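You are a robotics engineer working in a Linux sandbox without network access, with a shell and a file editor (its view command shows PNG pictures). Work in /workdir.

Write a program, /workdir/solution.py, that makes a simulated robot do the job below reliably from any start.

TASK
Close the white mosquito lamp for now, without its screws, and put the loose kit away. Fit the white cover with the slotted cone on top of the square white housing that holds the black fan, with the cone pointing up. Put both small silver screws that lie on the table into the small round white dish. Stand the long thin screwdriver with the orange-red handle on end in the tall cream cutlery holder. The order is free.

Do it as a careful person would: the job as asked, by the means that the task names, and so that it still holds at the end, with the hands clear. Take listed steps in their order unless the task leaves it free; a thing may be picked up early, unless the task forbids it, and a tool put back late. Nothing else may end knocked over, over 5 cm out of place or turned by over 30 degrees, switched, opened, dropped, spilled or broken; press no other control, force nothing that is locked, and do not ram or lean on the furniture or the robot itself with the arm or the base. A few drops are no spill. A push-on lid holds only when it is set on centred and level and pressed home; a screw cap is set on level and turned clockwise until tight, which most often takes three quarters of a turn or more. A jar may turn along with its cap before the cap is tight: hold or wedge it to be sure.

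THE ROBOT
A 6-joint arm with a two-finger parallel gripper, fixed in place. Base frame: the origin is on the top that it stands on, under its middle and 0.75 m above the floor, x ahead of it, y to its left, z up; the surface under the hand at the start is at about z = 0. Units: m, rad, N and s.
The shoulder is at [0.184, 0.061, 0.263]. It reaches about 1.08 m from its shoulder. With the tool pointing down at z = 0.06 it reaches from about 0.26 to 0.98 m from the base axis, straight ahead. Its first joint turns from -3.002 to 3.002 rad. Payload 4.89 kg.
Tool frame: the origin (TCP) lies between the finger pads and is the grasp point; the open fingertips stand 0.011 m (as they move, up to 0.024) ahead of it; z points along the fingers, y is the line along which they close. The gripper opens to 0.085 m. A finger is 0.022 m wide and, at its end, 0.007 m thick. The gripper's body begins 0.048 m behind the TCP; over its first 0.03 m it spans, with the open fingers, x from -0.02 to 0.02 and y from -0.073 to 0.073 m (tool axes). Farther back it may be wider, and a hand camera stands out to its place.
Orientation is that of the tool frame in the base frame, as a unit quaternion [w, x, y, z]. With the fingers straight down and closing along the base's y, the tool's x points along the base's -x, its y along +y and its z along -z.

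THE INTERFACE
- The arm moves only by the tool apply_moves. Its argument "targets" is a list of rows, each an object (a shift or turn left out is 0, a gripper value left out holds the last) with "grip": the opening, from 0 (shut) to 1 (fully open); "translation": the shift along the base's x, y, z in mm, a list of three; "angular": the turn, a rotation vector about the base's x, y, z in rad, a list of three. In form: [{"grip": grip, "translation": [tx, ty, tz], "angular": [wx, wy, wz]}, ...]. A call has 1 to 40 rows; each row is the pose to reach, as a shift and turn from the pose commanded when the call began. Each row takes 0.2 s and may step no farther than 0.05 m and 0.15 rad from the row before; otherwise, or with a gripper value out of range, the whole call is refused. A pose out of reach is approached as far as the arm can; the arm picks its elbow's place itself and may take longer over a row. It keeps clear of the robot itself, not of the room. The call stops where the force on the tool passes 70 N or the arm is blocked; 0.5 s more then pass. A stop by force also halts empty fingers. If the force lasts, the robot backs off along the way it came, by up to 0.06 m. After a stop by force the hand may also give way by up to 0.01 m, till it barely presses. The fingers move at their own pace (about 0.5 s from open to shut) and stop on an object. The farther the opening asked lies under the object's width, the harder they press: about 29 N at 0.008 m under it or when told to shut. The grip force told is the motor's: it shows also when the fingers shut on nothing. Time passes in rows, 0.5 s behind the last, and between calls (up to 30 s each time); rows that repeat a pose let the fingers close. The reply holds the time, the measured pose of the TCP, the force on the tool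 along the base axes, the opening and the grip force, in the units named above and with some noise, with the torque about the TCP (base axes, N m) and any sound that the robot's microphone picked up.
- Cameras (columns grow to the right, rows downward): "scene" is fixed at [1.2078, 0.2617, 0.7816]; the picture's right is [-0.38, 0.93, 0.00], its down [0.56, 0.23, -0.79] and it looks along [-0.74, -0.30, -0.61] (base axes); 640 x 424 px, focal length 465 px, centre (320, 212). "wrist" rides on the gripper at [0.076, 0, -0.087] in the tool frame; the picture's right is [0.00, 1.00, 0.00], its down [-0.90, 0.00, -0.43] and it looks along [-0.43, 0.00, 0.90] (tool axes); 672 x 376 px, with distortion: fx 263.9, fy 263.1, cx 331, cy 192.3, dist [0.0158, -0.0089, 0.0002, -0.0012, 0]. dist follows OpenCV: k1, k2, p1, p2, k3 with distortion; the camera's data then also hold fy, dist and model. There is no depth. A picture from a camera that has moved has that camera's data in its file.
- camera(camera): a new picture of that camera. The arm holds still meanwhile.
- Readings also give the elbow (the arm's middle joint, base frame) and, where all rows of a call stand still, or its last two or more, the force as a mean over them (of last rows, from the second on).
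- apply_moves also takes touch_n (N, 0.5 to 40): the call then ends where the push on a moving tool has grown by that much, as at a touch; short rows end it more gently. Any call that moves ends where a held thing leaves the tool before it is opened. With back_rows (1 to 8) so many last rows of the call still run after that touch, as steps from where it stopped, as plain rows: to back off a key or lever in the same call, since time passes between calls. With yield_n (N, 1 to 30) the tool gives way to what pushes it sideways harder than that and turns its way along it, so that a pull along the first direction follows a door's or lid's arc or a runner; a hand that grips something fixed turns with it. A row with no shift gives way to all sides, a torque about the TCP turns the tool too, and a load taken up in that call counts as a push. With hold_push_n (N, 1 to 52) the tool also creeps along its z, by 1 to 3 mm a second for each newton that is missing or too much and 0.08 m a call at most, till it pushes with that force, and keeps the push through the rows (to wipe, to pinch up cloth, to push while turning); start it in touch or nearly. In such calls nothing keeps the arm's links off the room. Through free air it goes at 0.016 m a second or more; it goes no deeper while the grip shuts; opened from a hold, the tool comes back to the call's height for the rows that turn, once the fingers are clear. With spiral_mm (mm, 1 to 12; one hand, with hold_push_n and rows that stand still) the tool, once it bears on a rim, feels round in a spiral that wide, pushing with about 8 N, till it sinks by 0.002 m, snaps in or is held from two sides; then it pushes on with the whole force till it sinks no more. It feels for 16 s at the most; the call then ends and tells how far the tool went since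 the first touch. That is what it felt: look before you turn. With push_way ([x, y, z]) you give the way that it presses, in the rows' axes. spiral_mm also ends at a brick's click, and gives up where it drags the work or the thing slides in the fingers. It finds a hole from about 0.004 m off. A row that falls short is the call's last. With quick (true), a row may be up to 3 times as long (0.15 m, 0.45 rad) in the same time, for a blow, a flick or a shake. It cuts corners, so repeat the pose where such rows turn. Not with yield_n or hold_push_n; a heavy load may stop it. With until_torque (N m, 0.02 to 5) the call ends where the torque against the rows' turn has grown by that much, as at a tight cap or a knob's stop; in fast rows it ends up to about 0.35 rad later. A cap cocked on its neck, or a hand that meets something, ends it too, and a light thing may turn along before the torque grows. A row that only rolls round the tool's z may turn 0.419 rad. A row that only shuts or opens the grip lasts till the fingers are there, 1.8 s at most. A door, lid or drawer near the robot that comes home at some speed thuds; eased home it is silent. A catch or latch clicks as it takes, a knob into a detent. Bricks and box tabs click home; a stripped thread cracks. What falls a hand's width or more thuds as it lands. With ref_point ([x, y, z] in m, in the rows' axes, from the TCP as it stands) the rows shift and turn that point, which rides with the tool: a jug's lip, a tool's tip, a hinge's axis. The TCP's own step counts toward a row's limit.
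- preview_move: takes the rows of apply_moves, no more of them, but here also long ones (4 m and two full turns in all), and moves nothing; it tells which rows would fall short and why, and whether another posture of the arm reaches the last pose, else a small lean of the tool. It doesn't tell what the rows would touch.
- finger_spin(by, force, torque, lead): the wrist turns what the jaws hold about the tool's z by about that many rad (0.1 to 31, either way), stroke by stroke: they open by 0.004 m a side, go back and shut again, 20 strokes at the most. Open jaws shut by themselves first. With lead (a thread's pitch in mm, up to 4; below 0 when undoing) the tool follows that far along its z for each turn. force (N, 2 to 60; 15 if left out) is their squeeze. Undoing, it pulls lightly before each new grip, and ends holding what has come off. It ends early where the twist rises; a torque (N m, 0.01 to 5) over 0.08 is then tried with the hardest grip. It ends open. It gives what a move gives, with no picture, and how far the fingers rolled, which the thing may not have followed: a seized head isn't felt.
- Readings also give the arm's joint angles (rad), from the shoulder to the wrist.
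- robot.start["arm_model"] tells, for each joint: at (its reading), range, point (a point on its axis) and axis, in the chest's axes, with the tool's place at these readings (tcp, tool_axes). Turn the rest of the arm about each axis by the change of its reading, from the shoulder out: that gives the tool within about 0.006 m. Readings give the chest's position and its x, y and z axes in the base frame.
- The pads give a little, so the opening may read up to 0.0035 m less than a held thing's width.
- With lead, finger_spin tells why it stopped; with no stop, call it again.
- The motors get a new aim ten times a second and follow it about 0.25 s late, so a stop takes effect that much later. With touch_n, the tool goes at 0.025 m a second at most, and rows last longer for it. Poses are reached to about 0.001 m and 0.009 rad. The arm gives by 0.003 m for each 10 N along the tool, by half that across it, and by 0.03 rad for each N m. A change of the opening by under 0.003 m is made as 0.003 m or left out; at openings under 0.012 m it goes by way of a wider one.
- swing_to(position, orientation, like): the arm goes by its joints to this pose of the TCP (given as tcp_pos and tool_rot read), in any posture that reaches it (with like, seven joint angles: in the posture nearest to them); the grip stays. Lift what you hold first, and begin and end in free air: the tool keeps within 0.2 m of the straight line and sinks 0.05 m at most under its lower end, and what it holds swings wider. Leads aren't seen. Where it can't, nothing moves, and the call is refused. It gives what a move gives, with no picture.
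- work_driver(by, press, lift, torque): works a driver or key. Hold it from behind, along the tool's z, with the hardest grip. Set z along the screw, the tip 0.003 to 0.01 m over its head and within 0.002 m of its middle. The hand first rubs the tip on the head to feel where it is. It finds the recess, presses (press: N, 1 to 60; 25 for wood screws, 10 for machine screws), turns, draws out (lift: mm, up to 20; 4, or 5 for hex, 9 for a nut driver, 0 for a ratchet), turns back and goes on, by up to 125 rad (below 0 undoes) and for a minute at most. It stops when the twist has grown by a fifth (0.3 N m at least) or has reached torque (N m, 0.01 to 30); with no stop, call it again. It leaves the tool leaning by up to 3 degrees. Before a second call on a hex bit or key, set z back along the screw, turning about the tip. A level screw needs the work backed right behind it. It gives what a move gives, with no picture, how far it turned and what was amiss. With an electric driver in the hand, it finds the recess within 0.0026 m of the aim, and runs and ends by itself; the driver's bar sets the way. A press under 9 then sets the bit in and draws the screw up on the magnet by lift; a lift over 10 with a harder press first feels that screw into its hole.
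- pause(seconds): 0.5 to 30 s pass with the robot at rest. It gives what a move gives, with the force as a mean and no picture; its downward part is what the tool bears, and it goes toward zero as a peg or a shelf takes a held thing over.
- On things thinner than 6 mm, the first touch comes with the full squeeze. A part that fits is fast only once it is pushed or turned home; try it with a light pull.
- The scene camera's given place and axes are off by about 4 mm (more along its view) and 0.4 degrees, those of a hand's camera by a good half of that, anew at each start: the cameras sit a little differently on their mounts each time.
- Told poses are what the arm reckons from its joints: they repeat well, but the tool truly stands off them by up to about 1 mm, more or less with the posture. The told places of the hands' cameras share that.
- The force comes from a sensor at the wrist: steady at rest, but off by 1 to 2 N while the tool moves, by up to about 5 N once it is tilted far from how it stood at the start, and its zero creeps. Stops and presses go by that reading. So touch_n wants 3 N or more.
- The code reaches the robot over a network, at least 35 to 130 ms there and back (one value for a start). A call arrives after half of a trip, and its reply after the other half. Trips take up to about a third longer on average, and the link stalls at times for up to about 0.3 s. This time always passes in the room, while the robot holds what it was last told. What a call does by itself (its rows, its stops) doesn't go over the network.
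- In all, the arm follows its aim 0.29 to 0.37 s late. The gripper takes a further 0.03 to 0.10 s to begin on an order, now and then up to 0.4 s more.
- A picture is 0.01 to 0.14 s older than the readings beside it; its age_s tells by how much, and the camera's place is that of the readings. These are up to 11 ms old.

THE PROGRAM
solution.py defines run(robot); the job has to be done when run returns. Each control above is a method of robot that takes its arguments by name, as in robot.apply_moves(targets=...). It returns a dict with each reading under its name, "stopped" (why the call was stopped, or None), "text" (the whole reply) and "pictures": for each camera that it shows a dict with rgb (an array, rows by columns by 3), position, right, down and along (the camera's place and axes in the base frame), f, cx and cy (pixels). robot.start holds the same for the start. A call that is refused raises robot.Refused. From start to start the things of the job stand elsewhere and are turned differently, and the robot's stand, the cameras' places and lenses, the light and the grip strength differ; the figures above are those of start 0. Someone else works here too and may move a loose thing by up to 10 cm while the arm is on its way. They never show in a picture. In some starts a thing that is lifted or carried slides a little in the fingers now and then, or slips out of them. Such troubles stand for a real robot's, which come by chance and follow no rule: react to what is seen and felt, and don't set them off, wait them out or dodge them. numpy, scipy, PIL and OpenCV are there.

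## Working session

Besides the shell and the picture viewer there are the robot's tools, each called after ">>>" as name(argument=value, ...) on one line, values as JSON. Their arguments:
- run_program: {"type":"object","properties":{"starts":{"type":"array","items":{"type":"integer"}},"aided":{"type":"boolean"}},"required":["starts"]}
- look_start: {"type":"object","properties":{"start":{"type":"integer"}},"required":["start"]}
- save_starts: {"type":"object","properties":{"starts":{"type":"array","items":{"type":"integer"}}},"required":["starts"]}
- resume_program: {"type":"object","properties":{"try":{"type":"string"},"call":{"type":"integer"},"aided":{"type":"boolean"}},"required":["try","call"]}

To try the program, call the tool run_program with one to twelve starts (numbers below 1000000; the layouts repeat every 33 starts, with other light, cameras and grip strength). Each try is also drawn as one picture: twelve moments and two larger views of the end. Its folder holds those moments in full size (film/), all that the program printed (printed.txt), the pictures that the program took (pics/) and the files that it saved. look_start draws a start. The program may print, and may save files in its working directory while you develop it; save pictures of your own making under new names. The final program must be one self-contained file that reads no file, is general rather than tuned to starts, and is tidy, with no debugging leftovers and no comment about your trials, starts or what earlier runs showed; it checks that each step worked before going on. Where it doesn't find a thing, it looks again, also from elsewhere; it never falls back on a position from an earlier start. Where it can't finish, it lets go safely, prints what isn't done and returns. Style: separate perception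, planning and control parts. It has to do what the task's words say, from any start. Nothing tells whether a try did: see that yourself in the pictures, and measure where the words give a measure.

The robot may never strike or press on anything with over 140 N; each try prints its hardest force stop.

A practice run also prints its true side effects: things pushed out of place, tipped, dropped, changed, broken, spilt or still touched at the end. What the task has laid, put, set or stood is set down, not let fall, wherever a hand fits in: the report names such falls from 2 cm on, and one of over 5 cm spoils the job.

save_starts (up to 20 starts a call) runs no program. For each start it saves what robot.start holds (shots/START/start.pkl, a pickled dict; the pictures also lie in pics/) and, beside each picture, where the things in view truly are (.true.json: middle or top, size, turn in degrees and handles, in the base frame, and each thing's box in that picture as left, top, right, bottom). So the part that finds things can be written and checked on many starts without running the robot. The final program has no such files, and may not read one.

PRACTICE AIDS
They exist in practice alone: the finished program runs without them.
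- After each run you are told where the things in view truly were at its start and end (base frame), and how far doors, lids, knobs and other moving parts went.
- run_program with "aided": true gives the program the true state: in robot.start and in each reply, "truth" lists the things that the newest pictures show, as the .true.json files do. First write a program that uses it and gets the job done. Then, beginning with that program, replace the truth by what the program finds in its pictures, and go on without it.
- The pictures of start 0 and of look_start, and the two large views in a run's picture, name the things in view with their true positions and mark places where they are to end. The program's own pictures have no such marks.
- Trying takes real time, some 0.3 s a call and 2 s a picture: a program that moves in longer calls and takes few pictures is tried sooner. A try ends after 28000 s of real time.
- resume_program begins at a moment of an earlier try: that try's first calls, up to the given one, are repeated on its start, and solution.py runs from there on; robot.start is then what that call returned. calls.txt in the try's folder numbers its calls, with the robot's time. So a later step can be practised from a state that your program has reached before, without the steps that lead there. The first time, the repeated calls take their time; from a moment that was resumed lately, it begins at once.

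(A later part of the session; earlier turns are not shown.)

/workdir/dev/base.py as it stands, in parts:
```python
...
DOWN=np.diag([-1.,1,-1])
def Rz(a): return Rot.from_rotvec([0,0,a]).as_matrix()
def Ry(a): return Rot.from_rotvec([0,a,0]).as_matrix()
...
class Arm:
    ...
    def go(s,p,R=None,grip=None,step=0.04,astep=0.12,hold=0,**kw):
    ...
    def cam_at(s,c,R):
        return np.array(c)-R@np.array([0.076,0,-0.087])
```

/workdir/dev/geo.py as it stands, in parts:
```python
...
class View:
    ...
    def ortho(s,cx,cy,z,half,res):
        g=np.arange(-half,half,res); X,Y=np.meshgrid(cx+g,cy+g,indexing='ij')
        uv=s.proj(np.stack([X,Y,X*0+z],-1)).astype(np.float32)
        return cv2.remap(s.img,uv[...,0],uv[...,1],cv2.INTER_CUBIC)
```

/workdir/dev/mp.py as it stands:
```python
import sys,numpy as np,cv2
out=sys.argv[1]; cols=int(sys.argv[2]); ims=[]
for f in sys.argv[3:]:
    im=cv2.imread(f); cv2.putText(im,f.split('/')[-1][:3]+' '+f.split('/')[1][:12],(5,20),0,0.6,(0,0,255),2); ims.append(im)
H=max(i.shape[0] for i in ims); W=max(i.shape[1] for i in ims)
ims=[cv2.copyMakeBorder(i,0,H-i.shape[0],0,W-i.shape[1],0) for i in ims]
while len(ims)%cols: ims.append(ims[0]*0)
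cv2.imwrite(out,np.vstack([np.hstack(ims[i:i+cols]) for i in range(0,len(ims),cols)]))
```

>>> resume_program(try="004_start0", call=48, aided=true)

```text
start 0: the program ran to its end; ended at 102 s after 40 calls; force stops 0; side effects: lamp was pushed out of place; cone cover is still touched; picture: runs/005_start0/film.png
truly, at the start (base frame, m): slotted cone cover middle [0.63, -0.36, 0.027], turned 90.0 degrees; mosquito lamp housing middle [0.612, -0.218, 0.04], turned 87.0 degrees; small dish middle [0.64, 0.3, 0.011], turned 90.0 degrees; red screwdriver middle [0.641, 0.146, 0.006], turned 94.0 degrees; cutlery holder middle [0.543, 0.05, 0.11], turned 81.0 degrees; warm button middle [0.382, -0.386, 0.186], slid to -0.0 (shut 0.0, open 0.002); cook button middle [0.402, -0.364, 0.186], slid to -0.0 (shut 0.0, open 0.002); rice cooker lid middle [0.3, -0.279, 0.173], turned to 0.1 degrees (shut 0.0, open 88.0); rice cooker middle [0.3, -0.275, 0.079], turned 97.0 degrees; rice cooker handle middle [0.284, -0.155, 0.13], turned to -0.0 degrees (shut 0.0, open 98.0)
truly, at the end (base frame, m): slotted cone cover middle [0.612, -0.218, 0.136], turned 87.0 degrees; mosquito lamp housing middle [0.611, -0.218, 0.075], turned 87.0 degrees; long screw middle [0.58, -0.108, 0.002], turned 90.0 degrees; small dish middle [0.64, 0.3, 0.011], turned 90.0 degrees; long screw middle [0.65, -0.108, 0.002], turned 90.0 degrees; red screwdriver middle [0.641, 0.146, 0.006], turned 94.0 degrees; cutlery holder middle [0.543, 0.05, 0.11], turned 81.0 degrees; fan rotor middle [0.612, -0.219, 0.101], turned to 4.1 degrees (shut 0.0, open 360.0); fan lead middle [0.572, -0.19, 0.111]; black screwdriver middle [0.625, -0.046, 0.011], turned -64.0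 degrees; rice cooker lid middle [0.3, -0.279, 0.173], turned to 0.1 degrees (shut 0.0, open 88.0); clear drip tray middle [0.543, 0.049, 0.013], turned 81.0 degrees; rice cooker middle [0.3, -0.275, 0.079], turned 97.0 degrees; rice cooker handle middle [0.284, -0.155, 0.13], turned to -0.0 degrees (shut 0.0, open 98.0); marker cap middle [0.463, 0.076, 0.008], turned -39.0 degrees; lamp cord middle [0.741, -0.13, -0.173]
truly, parts that move: warm button slides from 0 (shut) to 2 (open) mm: -0 at the start, -0 to -0 on the way, -0 at the end; cook button slides from 0 (shut) to 2 (open) mm: -0 at the start, -0 to -0 on the way, -0 at the end; rice cooker lid turns from 0 (shut) to 88 (open) degrees: 0.1 at the start, 0.1 to 0.1 on the way, 0.1 at the end; rice cooker handle turns from 0 (shut) to 98 (open) degrees: -0 at the start, -0 to -0 on the way, -0 at the end; fan rotor turns from 0 (shut) to 360 (open) degrees: 5 at the start, 4.1 to 5 on the way, 4.1 at the end; reading light switch turns from 7 (shut) to -7 (open) degrees: 7 at the start, 7 to 7 on the way, 7 at the end
['mean force: [1.53, -0.47, 9.75]']
go [ 0.6127 -0.2188  0.1432] -> [0.613, -0.2187, 0.1463] [0.002, 0.027, 1.0, 0.0] F [-1.2, 0.8, 8.0] w 0.0328 28.8 None []
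['mean force: [-1.21, 0.82, 8.0]']
go [ 0.6127 -0.2188  0.1442] -> [0.6129, -0.2184, 0.1463] [0.002, 0.027, 1.0, -0.001] F [0.3, -1.2, 5.5] w 0.0328 29.2 None []
['mean force: [0.2, -1.43, 5.47]']
go [ 0.6127 -0.2188  0.1452] -> [0.6129, -0.2185, 0.1463] [0.001, 0.027, 1.0, 0.0] F [-0.7, 0.2, 3.6] w 0.0328 28.4 None []
['mean force: [-0.59, 0.0, 3.58]']
go [ 0.6127 -0.2188  0.1462] -> [0.6129, -0.2185, 0.1463] [0.001, 0.027, 1.0, 0.0] F [0.0, -0.3, 0.5] w 0.0328 29.5 None []
['mean force: [-0.16, -0.22, 1.02]']
go [ 0.6127 -0.2188  0.1472] -> [0.6128, -0.2185, 0.1466] [0.001, 0.027, 1.0, 0.0] F [-0.4, 0.2, -2.0] w 0.0328 28.7 None []
['mean force: [-0.36, 0.06, -1.41]']
go [ 0.6127 -0.2188  0.1482] -> [0.6129, -0.2183, 0.148] [0.001, 0.027, 1.0, 0.0] F [-0.1, 0.4, -1.4] w 0.0328 28.6 None []
['mean force: [-0.14, 0.29, -1.45]']
go [ 0.6127 -0.2188  0.1492] -> [0.613, -0.2184, 0.1488] [0.001, 0.027, 1.0, 0.0] F [-0.1, 0.3, -2.0] w 0.0328 28.6 None []
['mean force: [-0.19, 0.31, -1.54]']
go [ 0.6127 -0.2188  0.1502] -> [0.613, -0.2186, 0.15] [0.001, 0.027, 1.0, 0.0] F [-0.3, 0.3, -1.3] w 0.0328 29.0 None []
['mean force: [-0.08, 0.28, -1.62]']
go [ 0.6127 -0.2188  0.1512] -> [0.6127, -0.2185, 0.1507] [0.001, 0.027, 1.0, 0.0] F [-0.1, 0.0, -1.5] w 0.0328 28.5 None []
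['mean force: [-0.05, 0.28, -1.7]']
    {'name': 'slotted cone cover', 'centre': [0.612, -0.218, 0.106], 'yaw': 87.0, 'tilt': 1, 'foot_top_z': [0.078, 0.134]}
    {'name': 'mosquito lamp housing', 'centre': [0.611, -0.218, 0.044], 'yaw': 87.0, 'tilt': 0, 'foot_top_z': [0.004, 0.085]}
    {'name': 'fan lead', 'centre': [0.572, -0.19, 0.081], 'corners': [[0.576, -0.22, 0.076], [0.578, -0.221, 0.071], [0.58, -0.176, 0.083], [0.562, -0.173, 0.082]], 'top_z': 0.085}
go [ 0.6127 -0.2188  0.1812] -> [0.6128, -0.2181, 0.1815] [0.001, 0.027, 1.0, 0.0] F [0.6, 0.6, -1.8] w 0.0328 28.5 None []
['mean force: [0.01, 0.36, -1.59]']
    {'name': 'slotted cone cover', 'centre': [0.612, -0.218, 0.137], 'yaw': 87.0, 'tilt': 1, 'foot_top_z': [0.108, 0.165]}
    {'name': 'mosquito lamp housing', 'centre': [0.611, -0.218, 0.075], 'yaw': 87.0, 'tilt': 1, 'foot_top_z': [0.035, 0.116]}
    {'name': 'fan lead', 'centre': [0.572, -0.19, 0.111], 'corners': [[0.576, -0.22, 0.107], [0.578, -0.221, 0.102], [0.58, -0.176, 0.114], [0.562, -0.172, 0.113]], 'top_z': 0.116}
```

```bash
cd /workdir && cat > dev/z2.py <<'E'
import sys; sys.path.insert(0,'dev')
from geo import *
P='runs/003_start0/pics/'
def grid(im,res,half):
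    for k in range(-12,13):
        p=int(round((half+k*0.01)/res))
        cv2.line(im,(p,0),(p,im.shape[0]),(0,0,255) if k==0 else (0,160,0),1); cv2.line(im,(0,p),(im.shape[1],p),(0,0,255) if k==0 else (0,160,0),1)
    return im
rows=[]
def o(n,c,z,half): 
    return grid(View(P+n+'_wrist.png').ortho(*c,z,half,half/240),half/240,half)
rows.append(np.hstack([o('025',(0.58,-0.108),0.002,0.02),o('039',(0.71,0.15),0.009,0.04),o('041',(0.641,0.146),0.005,0.11)]))
rows.append(np.hstack([o('032',(0.543,0.05),0.202,0.07),o('034',(0.543,0.05),0.202,0.07),o('041',(0.64,0.3),0.023,0.06)]))
cv2.imwrite('dev/m1.png',np.vstack(rows))
E
python3 dev/z2.py; cat dev/base.py > solution.py; cat >> solution.py <<'E'
def run(robot):
    a=Arm(robot); T={}
    def shot(c='wrist',names=()):
        o=robot.camera(camera=c)
        tr=o['truth']; tr=tr['things'] if isinstance(tr,dict) else tr
        for t in tr:
            T[t['name']]=t
            if t['name'] in names: print('   ',{k:v for k,v in t.items() if k not in('box','size')})
        return o
    S=('long screw','mosquito lamp housing')
    a.go([0.6,-0.108,0.30],DOWN)
    for x,dy in ((0.578,-0.012),(0.648,0.012)):
        a.go([x,-0.108,0.10],grip=0.2); shot(names=S)
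        a.go([x,-0.108,0.035]); a.go([x,-0.108,0.02],step=0.002,touch_n=3); shot(names=S)
        a.go(a.p+[0,0,0.0005]); a.go(a.p,grip=0,hold=3); shot(names=S)
        a.go(a.p+[0,0,0.06],step=0.02); shot(names=S); a.go([0.68,-0.108,0.09]); a.go([0.68,0.2,0.09]); a.go([0.64,0.3+dy,0.07]); shot(names=S)
        a.go([0.64,0.3+dy,0.04]); a.go([0.64,0.3+dy,0.02],step=0.002,touch_n=3); a.go(a.p+[0,0,0.001]); a.go(a.p,grip=0.16,hold=3); a.go(a.p+[0,0,0.06]); shot(names=S)
        a.go([0.68,0.2,0.1]); a.go([0.68,-0.108,0.1])
    S=('red screwdriver','cutlery holder')
    a.go([0.70,0.15,0.12],grip=0.4); shot(names=S)
    t=T['red screwdriver']; yaw=np.radians(t['yaw']-90); u=np.array([np.cos(yaw),np.sin(yaw),0]); end=np.array(t['centre'])+0.0925*u
    R=Rz(yaw)@Ry(np.radians(45))@DOWN
    corner=end-0.018*u; corner[2]=0.001
    p=corner-R@np.array([-0.011,0,0.024])
    a.go(p+[0,0,0.06],R); shot(names=S); a.go(p+[0,0,0.012]); a.go(p-[0,0,0.003],step=0.002,touch_n=3); a.go(a.p+[0,0,0.001]); shot(names=S)
    a.go(a.p,grip=0.0,hold=3); shot(names=S); shot('scene')
    a.go(a.p+[0,0,0.03],step=0.01); shot(names=S)
    a.go(a.p+[0,0,0.22]); R2=Ry(np.radians(-45))@DOWN; a.go([0.68,0.15,0.42],R2); shot(names=S); shot('scene')
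    tip=R2@R.T@(end-0.185*u+[0,0,-0.003]-p); print('tip',tip)
    h=np.array([0.543,0.05,0.23]); a.go(h-tip); shot(names=S); shot('scene')
    h[2]=0.08; a.go(h-tip); shot(names=S); shot('scene')
    h[2]=0.0; a.go(h-tip,step=0.003,touch_n=3); shot(names=S); shot('scene')
    a.go(a.p,grip=0.35,hold=3); shot(names=S); a.go(a.p-0.06*R2[:,2]); shot(names=S); a.go([0.56,0.05,0.3],DOWN); shot(names=S)
E
```

```text
(no output)
```

View /workdir/dev/m1.png

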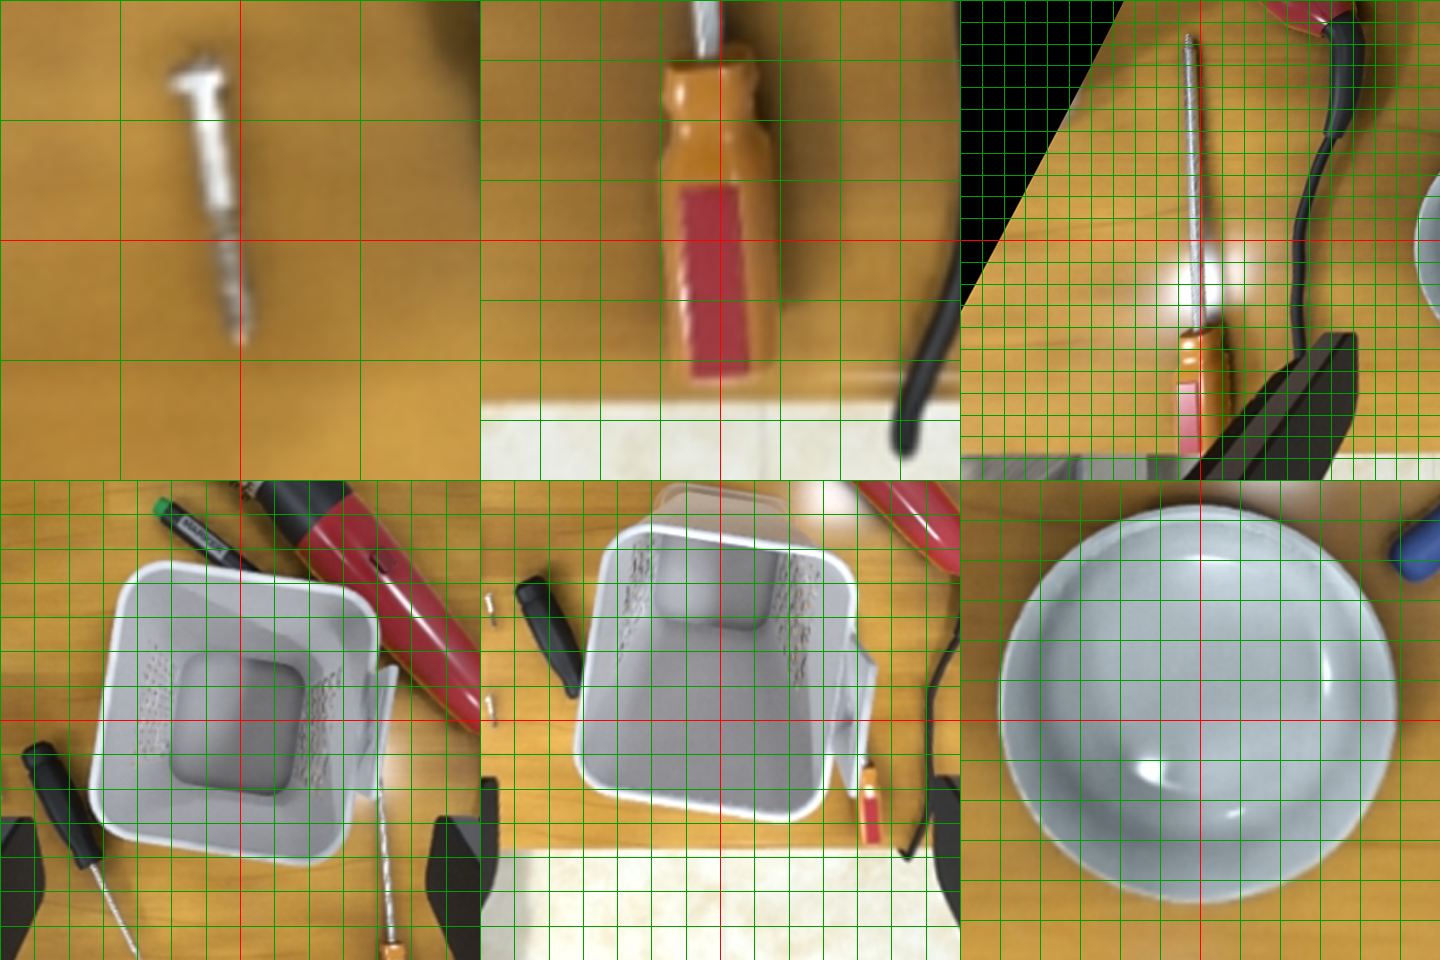

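>>> run_program(starts=[0], aided=true)

```text
start 0: the program ran to its end; ended at 91 s after 77 calls; force stops 0; side effects: none; picture: runs/006_start0/film.png
truly, at the start (base frame, m): slotted cone cover middle [0.63, -0.36, 0.027], turned 90.0 degrees; mosquito lamp housing middle [0.612, -0.218, 0.04], turned 87.0 degrees; small dish middle [0.64, 0.3, 0.011], turned 90.0 degrees; red screwdriver middle [0.641, 0.146, 0.006], turned 94.0 degrees; cutlery holder middle [0.543, 0.05, 0.11], turned 81.0 degrees; warm button middle [0.382, -0.386, 0.186], slid to -0.0 (shut 0.0, open 0.002); cook button middle [0.402, -0.364, 0.186], slid to -0.0 (shut 0.0, open 0.002); rice cooker lid middle [0.3, -0.279, 0.173], turned to 0.1 degrees (shut 0.0, open 88.0); rice cooker middle [0.3, -0.275, 0.079], turned 97.0 degrees; rice cooker handle middle [0.284, -0.155, 0.13], turned to -0.0 degrees (shut 0.0, open 98.0)
truly, at the end (base frame, m): slotted cone cover middle [0.63, -0.36, 0.027], turned 90.0 degrees; mosquito lamp housing middle [0.612, -0.218, 0.04], turned 87.0 degrees; long screw middle [0.643, 0.288, 0.006], turned 82.0 degrees; small dish middle [0.64, 0.3, 0.011], turned 90.0 degrees; long screw middle [0.643, 0.311, 0.006], turned -62.0 degrees; red screwdriver middle [0.522, 0.047, 0.112], turned 83.0 degrees; cutlery holder middle [0.542, 0.051, 0.11], turned 83.0 degrees; hot air brush switch middle [0.45, 0.133, 0.048], slid to -0.0 (shut 0.0, open 0.014); clear drip tray middle [0.543, 0.049, 0.013], turned 81.0 degrees; marker cap middle [0.463, 0.076, 0.008], turned -39.0 degrees; black screwdriver middle [0.625, -0.046, 0.011], turned -64.0 degrees; hot air brush middle [0.443, 0.12, 0.024], turned 92.0 degrees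; green marker middle [0.433, 0.04, 0.008], turned -39.0 degrees; fan lead middle [0.573, -0.19, 0.078]; fan rotor middle [0.611, -0.218, 0.066], turned to 5.0 degrees (shut 0.0, open 360.0); lamp fan middle [0.611, -0.218, 0.065], turned 84.0 degrees
truly, parts that move: warm button slides from 0 (shut) to 2 (open) mm: -0 at the start, -0 to -0 on the way, -0 at the end; cook button slides from 0 (shut) to 2 (open) mm: -0 at the start, -0 to -0 on the way, -0 at the end; rice cooker lid turns from 0 (shut) to 88 (open) degrees: 0.1 at the start, 0.1 to 0.1 on the way, 0.1 at the end; rice cooker handle turns from 0 (shut) to 98 (open) degrees: -0 at the start, -0 to -0 on the way, -0 at the end; fan rotor turns from 0 (shut) to 360 (open) degrees: 5 at the start, 5 to 5 on the way, 5 at the end; hot air brush switch slides from 0 (shut) to 14 (open) mm: -0 at the start, -0 to -0 on the way, -0 at the end
[0.243, 0.429]}
    {'name': 'cutlery holder', 'centre': [0.542, 0.051, 0.11], 'yaw': 83.0, 'tilt': 0, 'foot_top_z': [0.018, 0.202]}
tip [ 2.27487373e-02  1.08313548e-17 -1.76192388e-01]
go [0.5203 0.05   0.4062] -> [0.5206, 0.0499, 0.406] [0.383, -0.002, 0.924, -0.001] F [-0.5, -2.2, -0.9] w 0.0176 28.8 None []
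    {'name': 'red screwdriver', 'centre': [0.54, 0.05, 0.322], 'yaw': 90.0, 'tilt': 178, 'foot_top_z': [0.229, 0.415]}
    {'name': 'cutlery holder', 'centre': [0.542, 0.051, 0.11], 'yaw': 83.0, 'tilt': 0, 'foot_top_z': [0.018, 0.202]}
go [0.5203 0.05   0.2562] -> [0.5203, 0.0498, 0.2558] [0.382, -0.002, 0.924, -0.001] F [-0.9, -2.0, -0.7] w 0.0176 29.0 None []
    {'name': 'red screwdriver', 'centre': [0.539, 0.05, 0.172], 'yaw': 90.0, 'tilt': 178, 'foot_top_z': [0.08, 0.265]}
    {'name': 'cutlery holder', 'centre': [0.542, 0.051, 0.11], 'yaw': 83.0, 'tilt': 0, 'foot_top_z': [0.018, 0.202]}
go [0.5203 0.05   0.1762] -> [0.5207, 0.0497, 0.1984] [0.383, -0.002, 0.924, -0.001] F [-0.8, -2.1, -0.3] w 0.0176 28.9 stopped in row 22: the force on the tool changed by as much as was asked; the commanded pose now lies on the row's line, as far along as the tool got []
    {'name': 'red screwdriver', 'centre': [0.539, 0.05, 0.114], 'yaw': 90.0, 'tilt': 178, 'foot_top_z': [0.022, 0.207]}
    {'name': 'cutlery holder', 'centre': [0.542, 0.051, 0.11], 'yaw': 83.0, 'tilt': 0, 'foot_top_z': [0.018, 0.202]}
go [0.5207 0.0497 0.1984] -> [0.5206, 0.0497, 0.1983] [0.383, -0.002, 0.924, -0.001] F [-1.2, -1.9, -0.9] w 0.0297 0.1 None []
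    {'name': 'red screwdriver', 'centre': [0.522, 0.047, 0.112], 'yaw': 85.0, 'tilt': 167, 'foot_top_z': [0.02, 0.204]}
    {'name': 'cutlery holder', 'centre': [0.542, 0.051, 0.11], 'yaw': 83.0, 'tilt': 0, 'foot_top_z': [0.018, 0.202]}
go [0.4783 0.0497 0.2408] -> [0.4776, 0.0499, 0.2407] [0.383, -0.002, 0.924, -0.001] F [-1.0, -2.1, -0.5] w 0.0297 0.0 None []
    {'name': 'red screwdriver', 'centre': [0.522, 0.047, 0.112], 'yaw': 83.0, 'tilt': 167, 'foot_top_z': [0.02, 0.204]}
    {'name': 'cutlery holder', 'centre': [0.542, 0.051, 0.11], 'yaw': 83.0, 'tilt': 0, 'foot_top_z': [0.018, 0.202]}
go [0.56 0.05 0.3 ] -> [0.5585, 0.05, 0.3] [0.001, 0.001, 1.0, -0.002] F [-0.4, 0.5, 0.1] w 0.0297 0.1 None []
    {'name': 'red screwdriver', 'centre': [0.522, 0.047, 0.112], 'yaw': 83.0, 'tilt': 167, 'foot_top_z': [0.02, 0.204]}
    {'name': 'cutlery holder', 'centre': [0.542, 0.051, 0.11], 'yaw': 83.0, 'tilt': 0, 'foot_top_z': [0.018, 0.202]}
```

```bash
cd /workdir && cut -c1-150 runs/006_start0/printed.txt | sed -e "s/'name': //; s/'centre': //; s/'foot_top_z': //; s/stopped in row.*/STOP/" | grep -v housing | head -78;  F=($(ls runs/006_start0/pics/*.png)); echo ${#F[@]}; python3 dev/mp.py dev/m1.png 3 ${F[3]} ${F[4]} ${F[5]} ${F[7]} ${F[13]} ${F[15]} ${F[17]} ${F[18]} ${F[20]} ${F[22]} ${F[26]} ${F[27]}
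```

```text
go [ 0.6   -0.108  0.3  ] -> [0.5999, -0.1078, 0.2997] [-0.001, 0.0, 1.0, -0.001] F [-0.1, -0.3, 0.2] w 0.0851 0.0 None []
go [ 0.578 -0.108  0.1  ] -> [0.5776, -0.1079, 0.1] [-0.001, 0.0, 1.0, 0.0] F [-0.3, 0.2, 0.5] w 0.0172 0.1 None []
    {'long screw', [0.58, -0.108, 0.002], 'yaw': 90.0, 'tilt': 86, [-0.002, 0.007]}
    {'long screw', [0.65, -0.108, 0.002], 'yaw': 90.0, 'tilt': 86, [-0.002, 0.007]}
go [ 0.578 -0.108  0.035] -> [0.5777, -0.1081, 0.0346] [-0.001, 0.0, 1.0, 0.0] F [0.1, 0.2, 0.9] w 0.0172 0.0 None []
go [ 0.578 -0.108  0.02 ] -> [0.5779, -0.1081, 0.0242] [-0.001, 0.0, 1.0, 0.0] F [0.3, 0.0, 1.4] w 0.0167 0.0 STOP
    {'long screw', [0.58, -0.108, 0.002], 'yaw': 90.0, 'tilt': 86, [-0.002, 0.007]}
    {'long screw', [0.65, -0.108, 0.002], 'yaw': 90.0, 'tilt': 86, [-0.002, 0.007]}
go [ 0.5779 -0.1081  0.0247] -> [0.5779, -0.1081, 0.0242] [-0.001, 0.0, 1.0, 0.0] F [0.0, 0.1, 1.0] w 0.0167 0.0 None []
go [ 0.5779 -0.1081  0.0247] -> [0.5779, -0.1081, 0.0242] [-0.001, 0.0, 1.0, 0.0] F [-0.1, -0.3, 0.9] w 0.0055 26.8 None []
    {'long screw', [0.581, -0.108, 0.004], 'yaw': 87.0, 'tilt': 87, [-0.001, 0.008]}
    {'long screw', [0.65, -0.108, 0.002], 'yaw': 90.0, 'tilt': 86, [-0.002, 0.007]}
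go [ 0.5779 -0.1081  0.0847] -> [0.5778, -0.1079, 0.085] [-0.001, 0.0, 1.0, 0.0] F [-0.2, 0.1, -0.4] w 0.0055 26.7 None []
    {'long screw', [0.58, -0.107, 0.064], 'yaw': 87.0, 'tilt': 87, [0.06, 0.069]}
    {'long screw', [0.65, -0.108, 0.002], 'yaw': 90.0, 'tilt': 86, [-0.002, 0.007]}
go [ 0.68  -0.108  0.09 ] -> [0.6806, -0.108, 0.0895] [-0.001, -0.001, 1.0, 0.0] F [-0.7, -0.1, 0.4] w 0.0055 26.6 None []
go [0.68 0.2  0.09] -> [0.6798, 0.2007, 0.0899] [-0.001, 0.0, 1.0, 0.0] F [0.1, -0.7, 0.7] w 0.0055 26.3 None []
go [0.64  0.288 0.07 ] -> [0.6397, 0.2874, 0.07] [-0.001, -0.001, 1.0, 0.0] F [0.1, 0.0, 0.6] w 0.0055 26.9 None []
    {'long screw', [0.642, 0.288, 0.049], 'yaw': 87.0, 'tilt': 87, [0.045, 0.054]}
go [0.64  0.288 0.04 ] -> [0.6402, 0.2878, 0.0401] [-0.001, 0.0, 1.0, 0.0] F [0.3, -0.6, 0.5] w 0.0055 27.4 None []
go [0.64  0.288 0.02 ] -> [0.64, 0.2879, 0.0283] [-0.001, 0.0, 1.0, 0.0] F [0.1, 0.5, 1.3] w 0.0055 26.3 STOP
go [0.64   0.2879 0.0293] -> [0.6403, 0.2878, 0.0292] [-0.001, 0.0, 1.0, 0.0] F [0.0, 0.2, 0.4] w 0.0055 26.6 None []
go [0.64   0.2879 0.0293] -> [0.6403, 0.2878, 0.0292] [-0.001, 0.0, 1.0, 0.0] F [0.0, 0.0, 0.7] w 0.0141 0.1 None []
go [0.64   0.2879 0.0893] -> [0.6401, 0.2878, 0.0892] [0.0, 0.0, 1.0, 0.0] F [0.3, 0.0, -0.5] w 0.0141 0.0 None []
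    {'long screw', [0.643, 0.288, 0.006], 'yaw': 82.0, 'tilt': 86, [0.002, 0.011]}
go [0.68 0.2  0.1 ] -> [0.6797, 0.1999, 0.0998] [-0.001, 0.0, 1.0, 0.001] F [-0.1, 0.2, -0.2] w 0.0141 0.1 None []
go [ 0.68  -0.108  0.1  ] -> [0.6797, -0.1086, 0.0999] [-0.001, -0.001, 1.0, 0.002] F [0.0, 0.3, 0.0] w 0.0141 0.1 None []
go [ 0.648 -0.108  0.1  ] -> [0.6485, -0.1083, 0.0999] [-0.001, -0.001, 1.0, 0.001] F [0.6, 0.1, -0.2] w 0.0167 0.0 None []
    {'long screw', [0.65, -0.108, 0.002], 'yaw': 90.0, 'tilt': 86, [-0.002, 0.007]}
go [ 0.648 -0.108  0.035] -> [0.6479, -0.1078, 0.0345] [-0.001, -0.001, 1.0, 0.001] F [0.1, 0.4, 0.7] w 0.0167 0.0 None []
go [ 0.648 -0.108  0.02 ] -> [0.648, -0.1081, 0.0242] [-0.001, 0.0, 1.0, 0.001] F [0.4, -0.1, 1.2] w 0.0167 0.1 STOP
    {'long screw', [0.65, -0.108, 0.002], 'yaw': 90.0, 'tilt': 86, [-0.002, 0.007]}
go [ 0.648  -0.1081  0.0247] -> [0.648, -0.1081, 0.0243] [-0.001, 0.0, 1.0, 0.001] F [0.6, -0.3, 0.5] w 0.0167 0.1 None []
go [ 0.648  -0.1081  0.0247] -> [0.648, -0.1081, 0.0242] [-0.001, 0.0, 1.0, 0.001] F [-0.1, 0.0, 0.6] w 0.0053 26.8 None []
    {'long screw', [0.651, -0.107, 0.004], 'yaw': 87.0, 'tilt': 88, [0.0, 0.008]}
go [ 0.648  -0.1081  0.0847] -> [0.6475, -0.1078, 0.0847] [-0.001, 0.0, 1.0, 0.001] F [-0.3, -0.1, -0.1] w 0.0053 26.3 None []
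    {'long screw', [0.65, -0.107, 0.064], 'yaw': 87.0, 'tilt': 88, [0.06, 0.068]}
go [ 0.68  -0.108  0.09 ] -> [0.6804, -0.1079, 0.0905] [-0.001, -0.001, 1.0, 0.001] F [-0.1, 0.0, 0.5] w 0.0053 26.7 None []
go [0.68 0.2  0.09] -> [0.6801, 0.2004, 0.0899] [-0.001, 0.0, 1.0, 0.0] F [-0.1, -0.8, 0.0] w 0.0053 26.4 None []
go [0.64  0.312 0.07 ] -> [0.6396, 0.3128, 0.0698] [0.0, -0.001, 1.0, 0.001] F [0.3, -0.4, 0.1] w 0.0053 26.2 None []
    {'long screw', [0.643, 0.288, 0.006], 'yaw': 82.0, 'tilt': 86, [0.002, 0.011]}
    {'long screw', [0.642, 0.313, 0.049], 'yaw': 87.0, 'tilt': 88, [0.045, 0.054]}
go [0.64  0.312 0.04 ] -> [0.6402, 0.3125, 0.0402] [-0.001, -0.001, 1.0, 0.001] F [-0.4, -0.2, 0.4] w 0.0053 27.1 None []
go [0.64  0.312 0.02 ] -> [0.6401, 0.3126, 0.0279] [0.0, 0.0, 1.0, 0.001] F [0.3, 0.3, 1.1] w 0.0053 26.2 STOP
go [0.6401 0.3126 0.0289] -> [0.6399, 0.3126, 0.0292] [-0.001, 0.0, 1.0, 0.001] F [0.2, 0.3, 0.3] w 0.0053 26.5 None []
go [0.6401 0.3126 0.0289] -> [0.6399, 0.3126, 0.0292] [-0.001, 0.0, 1.0, 0.001] F [0.6, 0.0, 0.4] w 0.0141 0.1 None []
go [0.6401 0.3126 0.0889] -> [0.6397, 0.3123, 0.0892] [0.0, 0.0, 1.0, 0.001] F [0.2, -0.1, -0.1] w 0.0141 0.0 None []
    {'long screw', [0.643, 0.288, 0.006], 'yaw': 82.0, 'tilt': 86, [0.002, 0.011]}
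    {'long screw', [0.643, 0.311, 0.006], 'yaw': -62.0, 'tilt': 86, [0.002, 0.01]}
go [0.68 0.2  0.1 ] -> [0.6797, 0.1989, 0.1001] [-0.001, 0.0, 1.0, 0.003] F [0.2, 0.1, 0.0] w 0.0141 0.1 None []
go [ 0.68  -0.108  0.1  ] -> [0.6799, -0.1084, 0.1004] [-0.001, 0.0, 1.0, 0.001] F [0.8, 0.7, 0.2] w 0.0141 0.0 None []
go [0.7  0.15 0.12] -> [0.7003, 0.1492, 0.1199] [0.0, 0.0, 1.0, 0.001] F [0.0, 0.1, 0.3] w 0.0341 0.1 None []
    {'red screwdriver', [0.641, 0.146, 0.006], 'yaw': 94.0, 'tilt': 92, [-0.006, 0.018]}
    {'cutlery holder', [0.542, 0.051, 0.11], 'yaw': 83.0, 'tilt': 0, [0.018, 0.202]}
go [0.7245 0.1518 0.0857] -> [0.7248, 0.1508, 0.0859] [-0.382, -0.033, 0.923, -0.016] F [-1.8, 0.2, 1.8] w 0.0341 0.1 None []
    {'red screwdriver', [0.641, 0.146, 0.006], 'yaw': 94.0, 'tilt': 92, [-0.006, 0.018]}
    {'cutlery holder', [0.542, 0.051, 0.11], 'yaw': 83.0, 'tilt': 0, [0.018, 0.202]}
go [0.7245 0.1518 0.0377] -> [0.7249, 0.1507, 0.0379] [-0.384, -0.032, 0.923, -0.016] F [-1.3, 0.5, 1.5] w 0.0341 0.0 None []
go [0.7245 0.1518 0.0227] -> [0.7247, 0.151, 0.0243] [-0.383, -0.033, 0.923, -0.015] F [-1.6, 0.4, 2.2] w 0.0341 0.1 STOP
go [0.7247 0.151  0.0253] -> [0.7246, 0.1509, 0.0251] [-0.383, -0.032, 0.923, -0.015] F [-2.0, 0.4, 1.3] w 0.0341 0.1 None []
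    {'red screwdriver', [0.641, 0.146, 0.006], 'yaw': 94.0, 'tilt': 92, [-0.006, 0.018]}
    {'cutlery holder', [0.542, 0.051, 0.11], 'yaw': 83.0, 'tilt': 0, [0.018, 0.202]}
go [0.7247 0.151  0.0253] -> [0.7246, 0.1509, 0.0251] [-0.383, -0.032, 0.923, -0.015] F [-1.5, 0.6, 1.3] w 0.0176 28.8 None []
    {'red screwdriver', [0.641, 0.145, 0.006], 'yaw': 94.0, 'tilt': 92, [-0.005, 0.018]}
    {'cutlery holder', [0.542, 0.051, 0.11], 'yaw': 83.0, 'tilt': 0, [0.018, 0.202]}
go [0.7247 0.151  0.0553] -> [0.7248, 0.151, 0.0557] [-0.382, -0.032, 0.923, -0.015] F [-1.4, 0.8, 1.0] w 0.0176 28.5 None []
    {'red screwdriver', [0.641, 0.145, 0.036], 'yaw': 94.0, 'tilt': 92, [0.025, 0.048]}
    {'cutlery holder', [0.542, 0.051, 0.11], 'yaw': 83.0, 'tilt': 0, [0.018, 0.202]}
go [0.7247 0.151  0.2753] -> [0.7245, 0.1511, 0.2751] [-0.384, -0.032, 0.923, -0.015] F [-1.4, 0.7, 1.1] w 0.0176 29.0 None []
go [0.68 0.15 0.42] -> [0.6796, 0.1497, 0.4199] [0.383, -0.002, 0.924, -0.001] F [-0.6, -1.8, -1.6] w 0.0176 29.2 None []
    {'red screwdriver', [0.699, 0.15, 0.336], 'yaw': 90.0, 'tilt': 178, [0.243, 0.429]}
    {'cutlery holder', [0.542, 0.051, 0.11], 'yaw': 83.0, 'tilt': 0, [0.018, 0.202]}
tip [ 2.27487373e-02  1.08313548e-17 -1.76192388e-01]
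go [0.5203 0.05   0.4062] -> [0.5206, 0.0499, 0.406] [0.383, -0.002, 0.924, -0.001] F [-0.5, -2.2, -0.9] w 0.0176 28.8 None []
    {'red screwdriver', [0.54, 0.05, 0.322], 'yaw': 90.0, 'tilt': 178, [0.229, 0.415]}
    {'cutlery holder', [0.542, 0.051, 0.11], 'yaw': 83.0, 'tilt': 0, [0.018, 0.202]}
go [0.5203 0.05   0.2562] -> [0.5203, 0.0498, 0.2558] [0.382, -0.002, 0.924, -0.001] F [-0.9, -2.0, -0.7] w 0.0176 29.0 None []
    {'red screwdriver', [0.539, 0.05, 0.172], 'yaw': 90.0, 'tilt': 178, [0.08, 0.265]}
31
```

View /workdir/dev/m1.png

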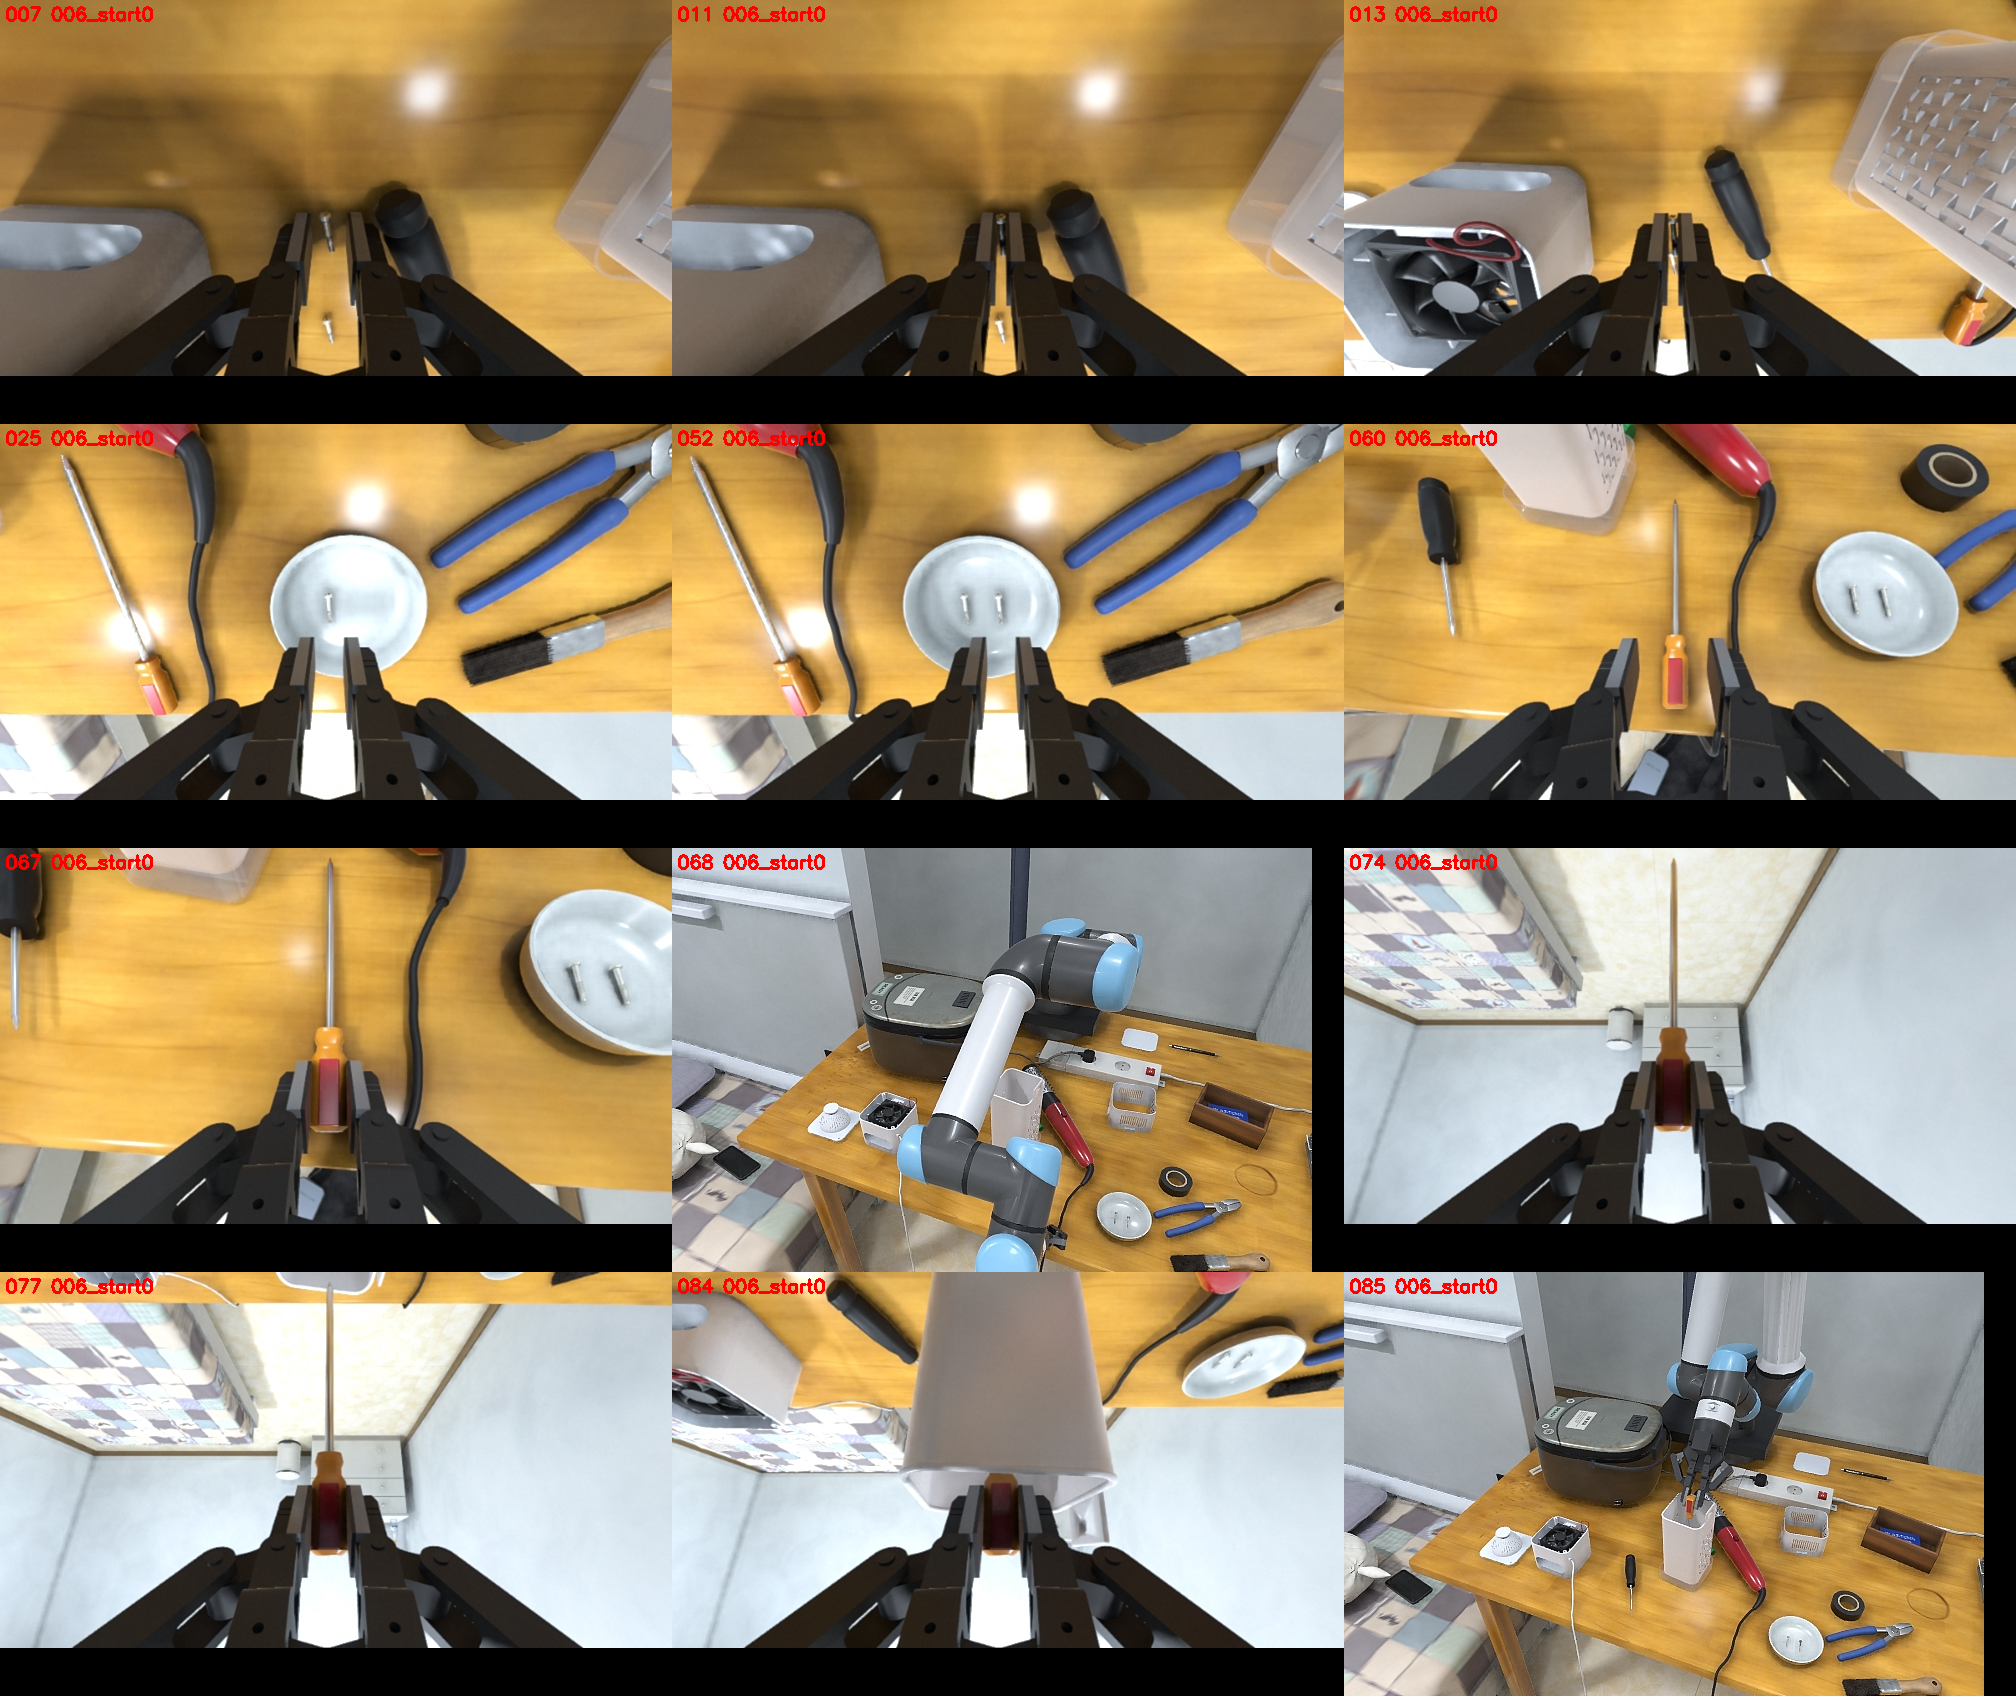

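```bash
cd /workdir && cat dev/base.py > solution.py; cat >> solution.py <<'E'
import json
def run(robot):
    a=Arm(robot); T={}; LOG=[]
    def shot(tag,names=(),c='wrist'):
        o=robot.camera(camera=c)
        tr=o['truth']; tr=tr['things'] if isinstance(tr,dict) else tr
        T['screws']=[t for t in tr if t['name']=='long screw']
        for t in tr:
            T[t['name']]=t
            if t['name'] in names: print('   ',tag,t['name'],t['centre'],t.get('yaw'),t.get('tilt'))
        LOG.append(dict(tag=tag,pic=o['pictures'][c],truth=tr,p=a.last['tcp_pos'],q=a.last['tool_rot'],w=a.last['width']))
        return o
    try: job(robot,a,T,shot)
    finally: pickle.dump(LOG,open('log.pkl','wb'))
def job(robot,a,T,shot):
    CV,HS,DI,DR,HO,SC='slotted cone cover','mosquito lamp housing','small dish','red screwdriver','cutlery holder','long screw'
    def up(z=0.3): a.go([a.p[0],a.p[1],max(z,a.p[2])])
    for y in (-0.45,-0.15,0.15,0.45):
        a.go([0.56,y,0.36],DOWN); shot('survey')
    for y in (0.45,0.15,-0.15,-0.45):
        R=Ry(0.45)@DOWN; a.go(a.cam_at([0.72,y,0.45],R),R); shot('survey')
    h=np.array(T[HS]['centre'])
    for yaw,z in ((0,0.15),(1.3,0.15),(-1.3,0.15),(-2.4,0.15)):
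        a.go([h[0],h[1],0.25],Rz(yaw)@DOWN); a.go([h[0],h[1],z+0.01]); shot('calib',(HS,))
    up()
    # screws
    for k in range(4):
        a.go([0.62,h[1]+0.11,0.3],DOWN,grip=0.2); a.go([0.62,h[1]+0.11,0.15]); shot('screwsearch',(SC,))
        d=np.array(T[DI]['centre']); ss=[s for s in T['screws'] if np.linalg.norm(np.array(s['centre'][:2])-d[:2])>0.05]
        if not ss: break
        s=ss[0]; c=np.array(s['centre'])
        a.go([c[0],c[1],0.06]); shot('screwnear',(SC,))
        if not T['screws']: up(); continue
        s=min(T['screws'],key=lambda t:np.linalg.norm(np.array(t['centre'])-c))
        if np.linalg.norm(np.array(s['centre'])-c)>0.004: print('MOVED screw'); up(); continue
        a.go([c[0]-0.002,c[1],0.035]); a.go([c[0]-0.002,c[1],0.02],step=0.002,touch_n=3); shot('screwdown',(SC,))
        a.go(a.p,grip=0,hold=3); a.go(a.p+[0,0,0.04],step=0.02); shot('screwheld',(SC,))
        R=Rz(-2.5)@DOWN
        a.go([0.65,c[1],0.12]); a.go(a.p,R); a.go([0.67,c[1],0.08]); a.go([0.67,d[1]-0.1,0.08]); a.go([d[0],d[1],0.07]); shot('dishnear',(SC,DI))
        d=np.array(T[DI]['centre']); dy=0.012*(-1)**k
        a.go([d[0],d[1]+dy,0.045]); shot('dishnear',(SC,DI)); a.go([d[0],d[1]+dy,0.02],step=0.002,touch_n=3); a.go(a.p+[0,0,0.001]); a.go(a.p,grip=0.16,hold=3); a.go(a.p+[0,0,0.06]); shot('dishdone',(SC,DI))
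        up()
    up()
    # cover
    for k in range(3):
        c=T[CV]['centre']; a.go([c[0],c[1],0.3],DOWN,grip=0.65); a.go([c[0],c[1],0.2]); shot('coverfar',(CV,))
        t=T[CV]; c=t['centre']; yaw=np.radians((t['yaw']-90+90)%180-90); R=Rz(yaw)@DOWN
        a.go([c[0],c[1],0.2],R); a.go([c[0],c[1],0.095]); shot('covernear',(CV,))
        if np.linalg.norm(np.array(T[CV]['centre'])-c)>0.003: print('MOVED cover'); up(); continue
        a.go([c[0],c[1],0.071],step=0.004,touch_n=4); shot('coverdown',(CV,)); a.go(a.p,grip=0.2,hold=4)
        a.go([c[0],c[1],0.19],step=0.02); shot('coverheld',(CV,))
        t=T[HS]; h=t['centre']; R=Rz(np.radians(t['yaw']-90))@DOWN
        a.go([h[0],h[1],0.19],R); shot('coverover',(CV,HS))
        if a.last['width']<0.025: print('LOST cover'); up(); continue
        cc=np.array(T[CV]['centre']); h=T[HS]['centre']
        a.go([a.p[0]+h[0]-cc[0],a.p[1]+h[1]-cc[1],0.16]); shot('coverover2',(CV,HS))
        o=a.go(a.p-[0,0,0.025],step=0.001,touch_n=10); print('HEARD',o.get('heard')); shot('coveron',(CV,HS))
        a.go(a.p,grip=0.7,hold=3); a.go(a.p+[0,0,0.06]); shot('coverdone',(CV,HS))
        break
    up()
    for k in range(3):
        t=T[DR]; c=t['centre']; a.go([c[0]+0.05,c[1],0.3],DOWN,grip=0.4); shot('driverfar',(DR,))
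        t=T[DR]; yaw=np.radians(t['yaw']-90); u=np.array([np.cos(yaw),np.sin(yaw),0]); end=np.array(t['centre'])+0.0925*u; c=t['centre']
        R=Rz(yaw)@Ry(np.radians(45))@DOWN
        corner=end-0.018*u; corner[2]=0.001
        p=corner-R@np.array([-0.011,0,0.024])
        a.go([p[0],p[1],0.3],R); a.go(p+[0,0,0.03]); shot('drivernear',(DR,))
        if np.linalg.norm(np.array(T[DR]['centre'])-c)>0.003: print('MOVED driver'); up(); continue
        a.go(p+[0,0,0.012]); a.go(p-[0,0,0.003],step=0.002,touch_n=3); a.go(a.p+[0,0,0.001]); shot('driverdown',(DR,))
        if np.linalg.norm(np.array(T[DR]['centre'])-c)>0.003: print('MOVED driver'); up(); continue
        a.go(a.p,grip=0.0,hold=3); a.go(a.p+[0,0,0.03],step=0.01); shot('driverheld',(DR,))
        a.go(a.p+[0,0,0.25]); shot('driverhigh',(DR,HO)); R2=Ry(np.radians(-45))@DOWN; a.go([0.66,a.p[1],0.42],R2); shot('driververt',(DR,HO))
        if a.last['width']<0.01: print('LOST driver'); a.go(a.p,DOWN); continue
        tip=R2@R.T@(end-0.185*u+[0,0,-0.003]-p)
        h=np.array(T[HO]['centre']); h[2]=0.23; a.go(h-tip); shot('driverover',(DR,HO))
        h[2]=0.08; a.go(h-tip); shot('driverin',(DR,HO))
        h[2]=0.0; a.go(h-tip,step=0.003,touch_n=3)
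        a.go(a.p,grip=0.35,hold=3); a.go(a.p-0.06*R2[:,2]); a.go([h[0]+0.02,h[1],0.3],DOWN,grip=1); shot('driverdone',(DR,HO))
        break
E
```

```text
(no output)
```

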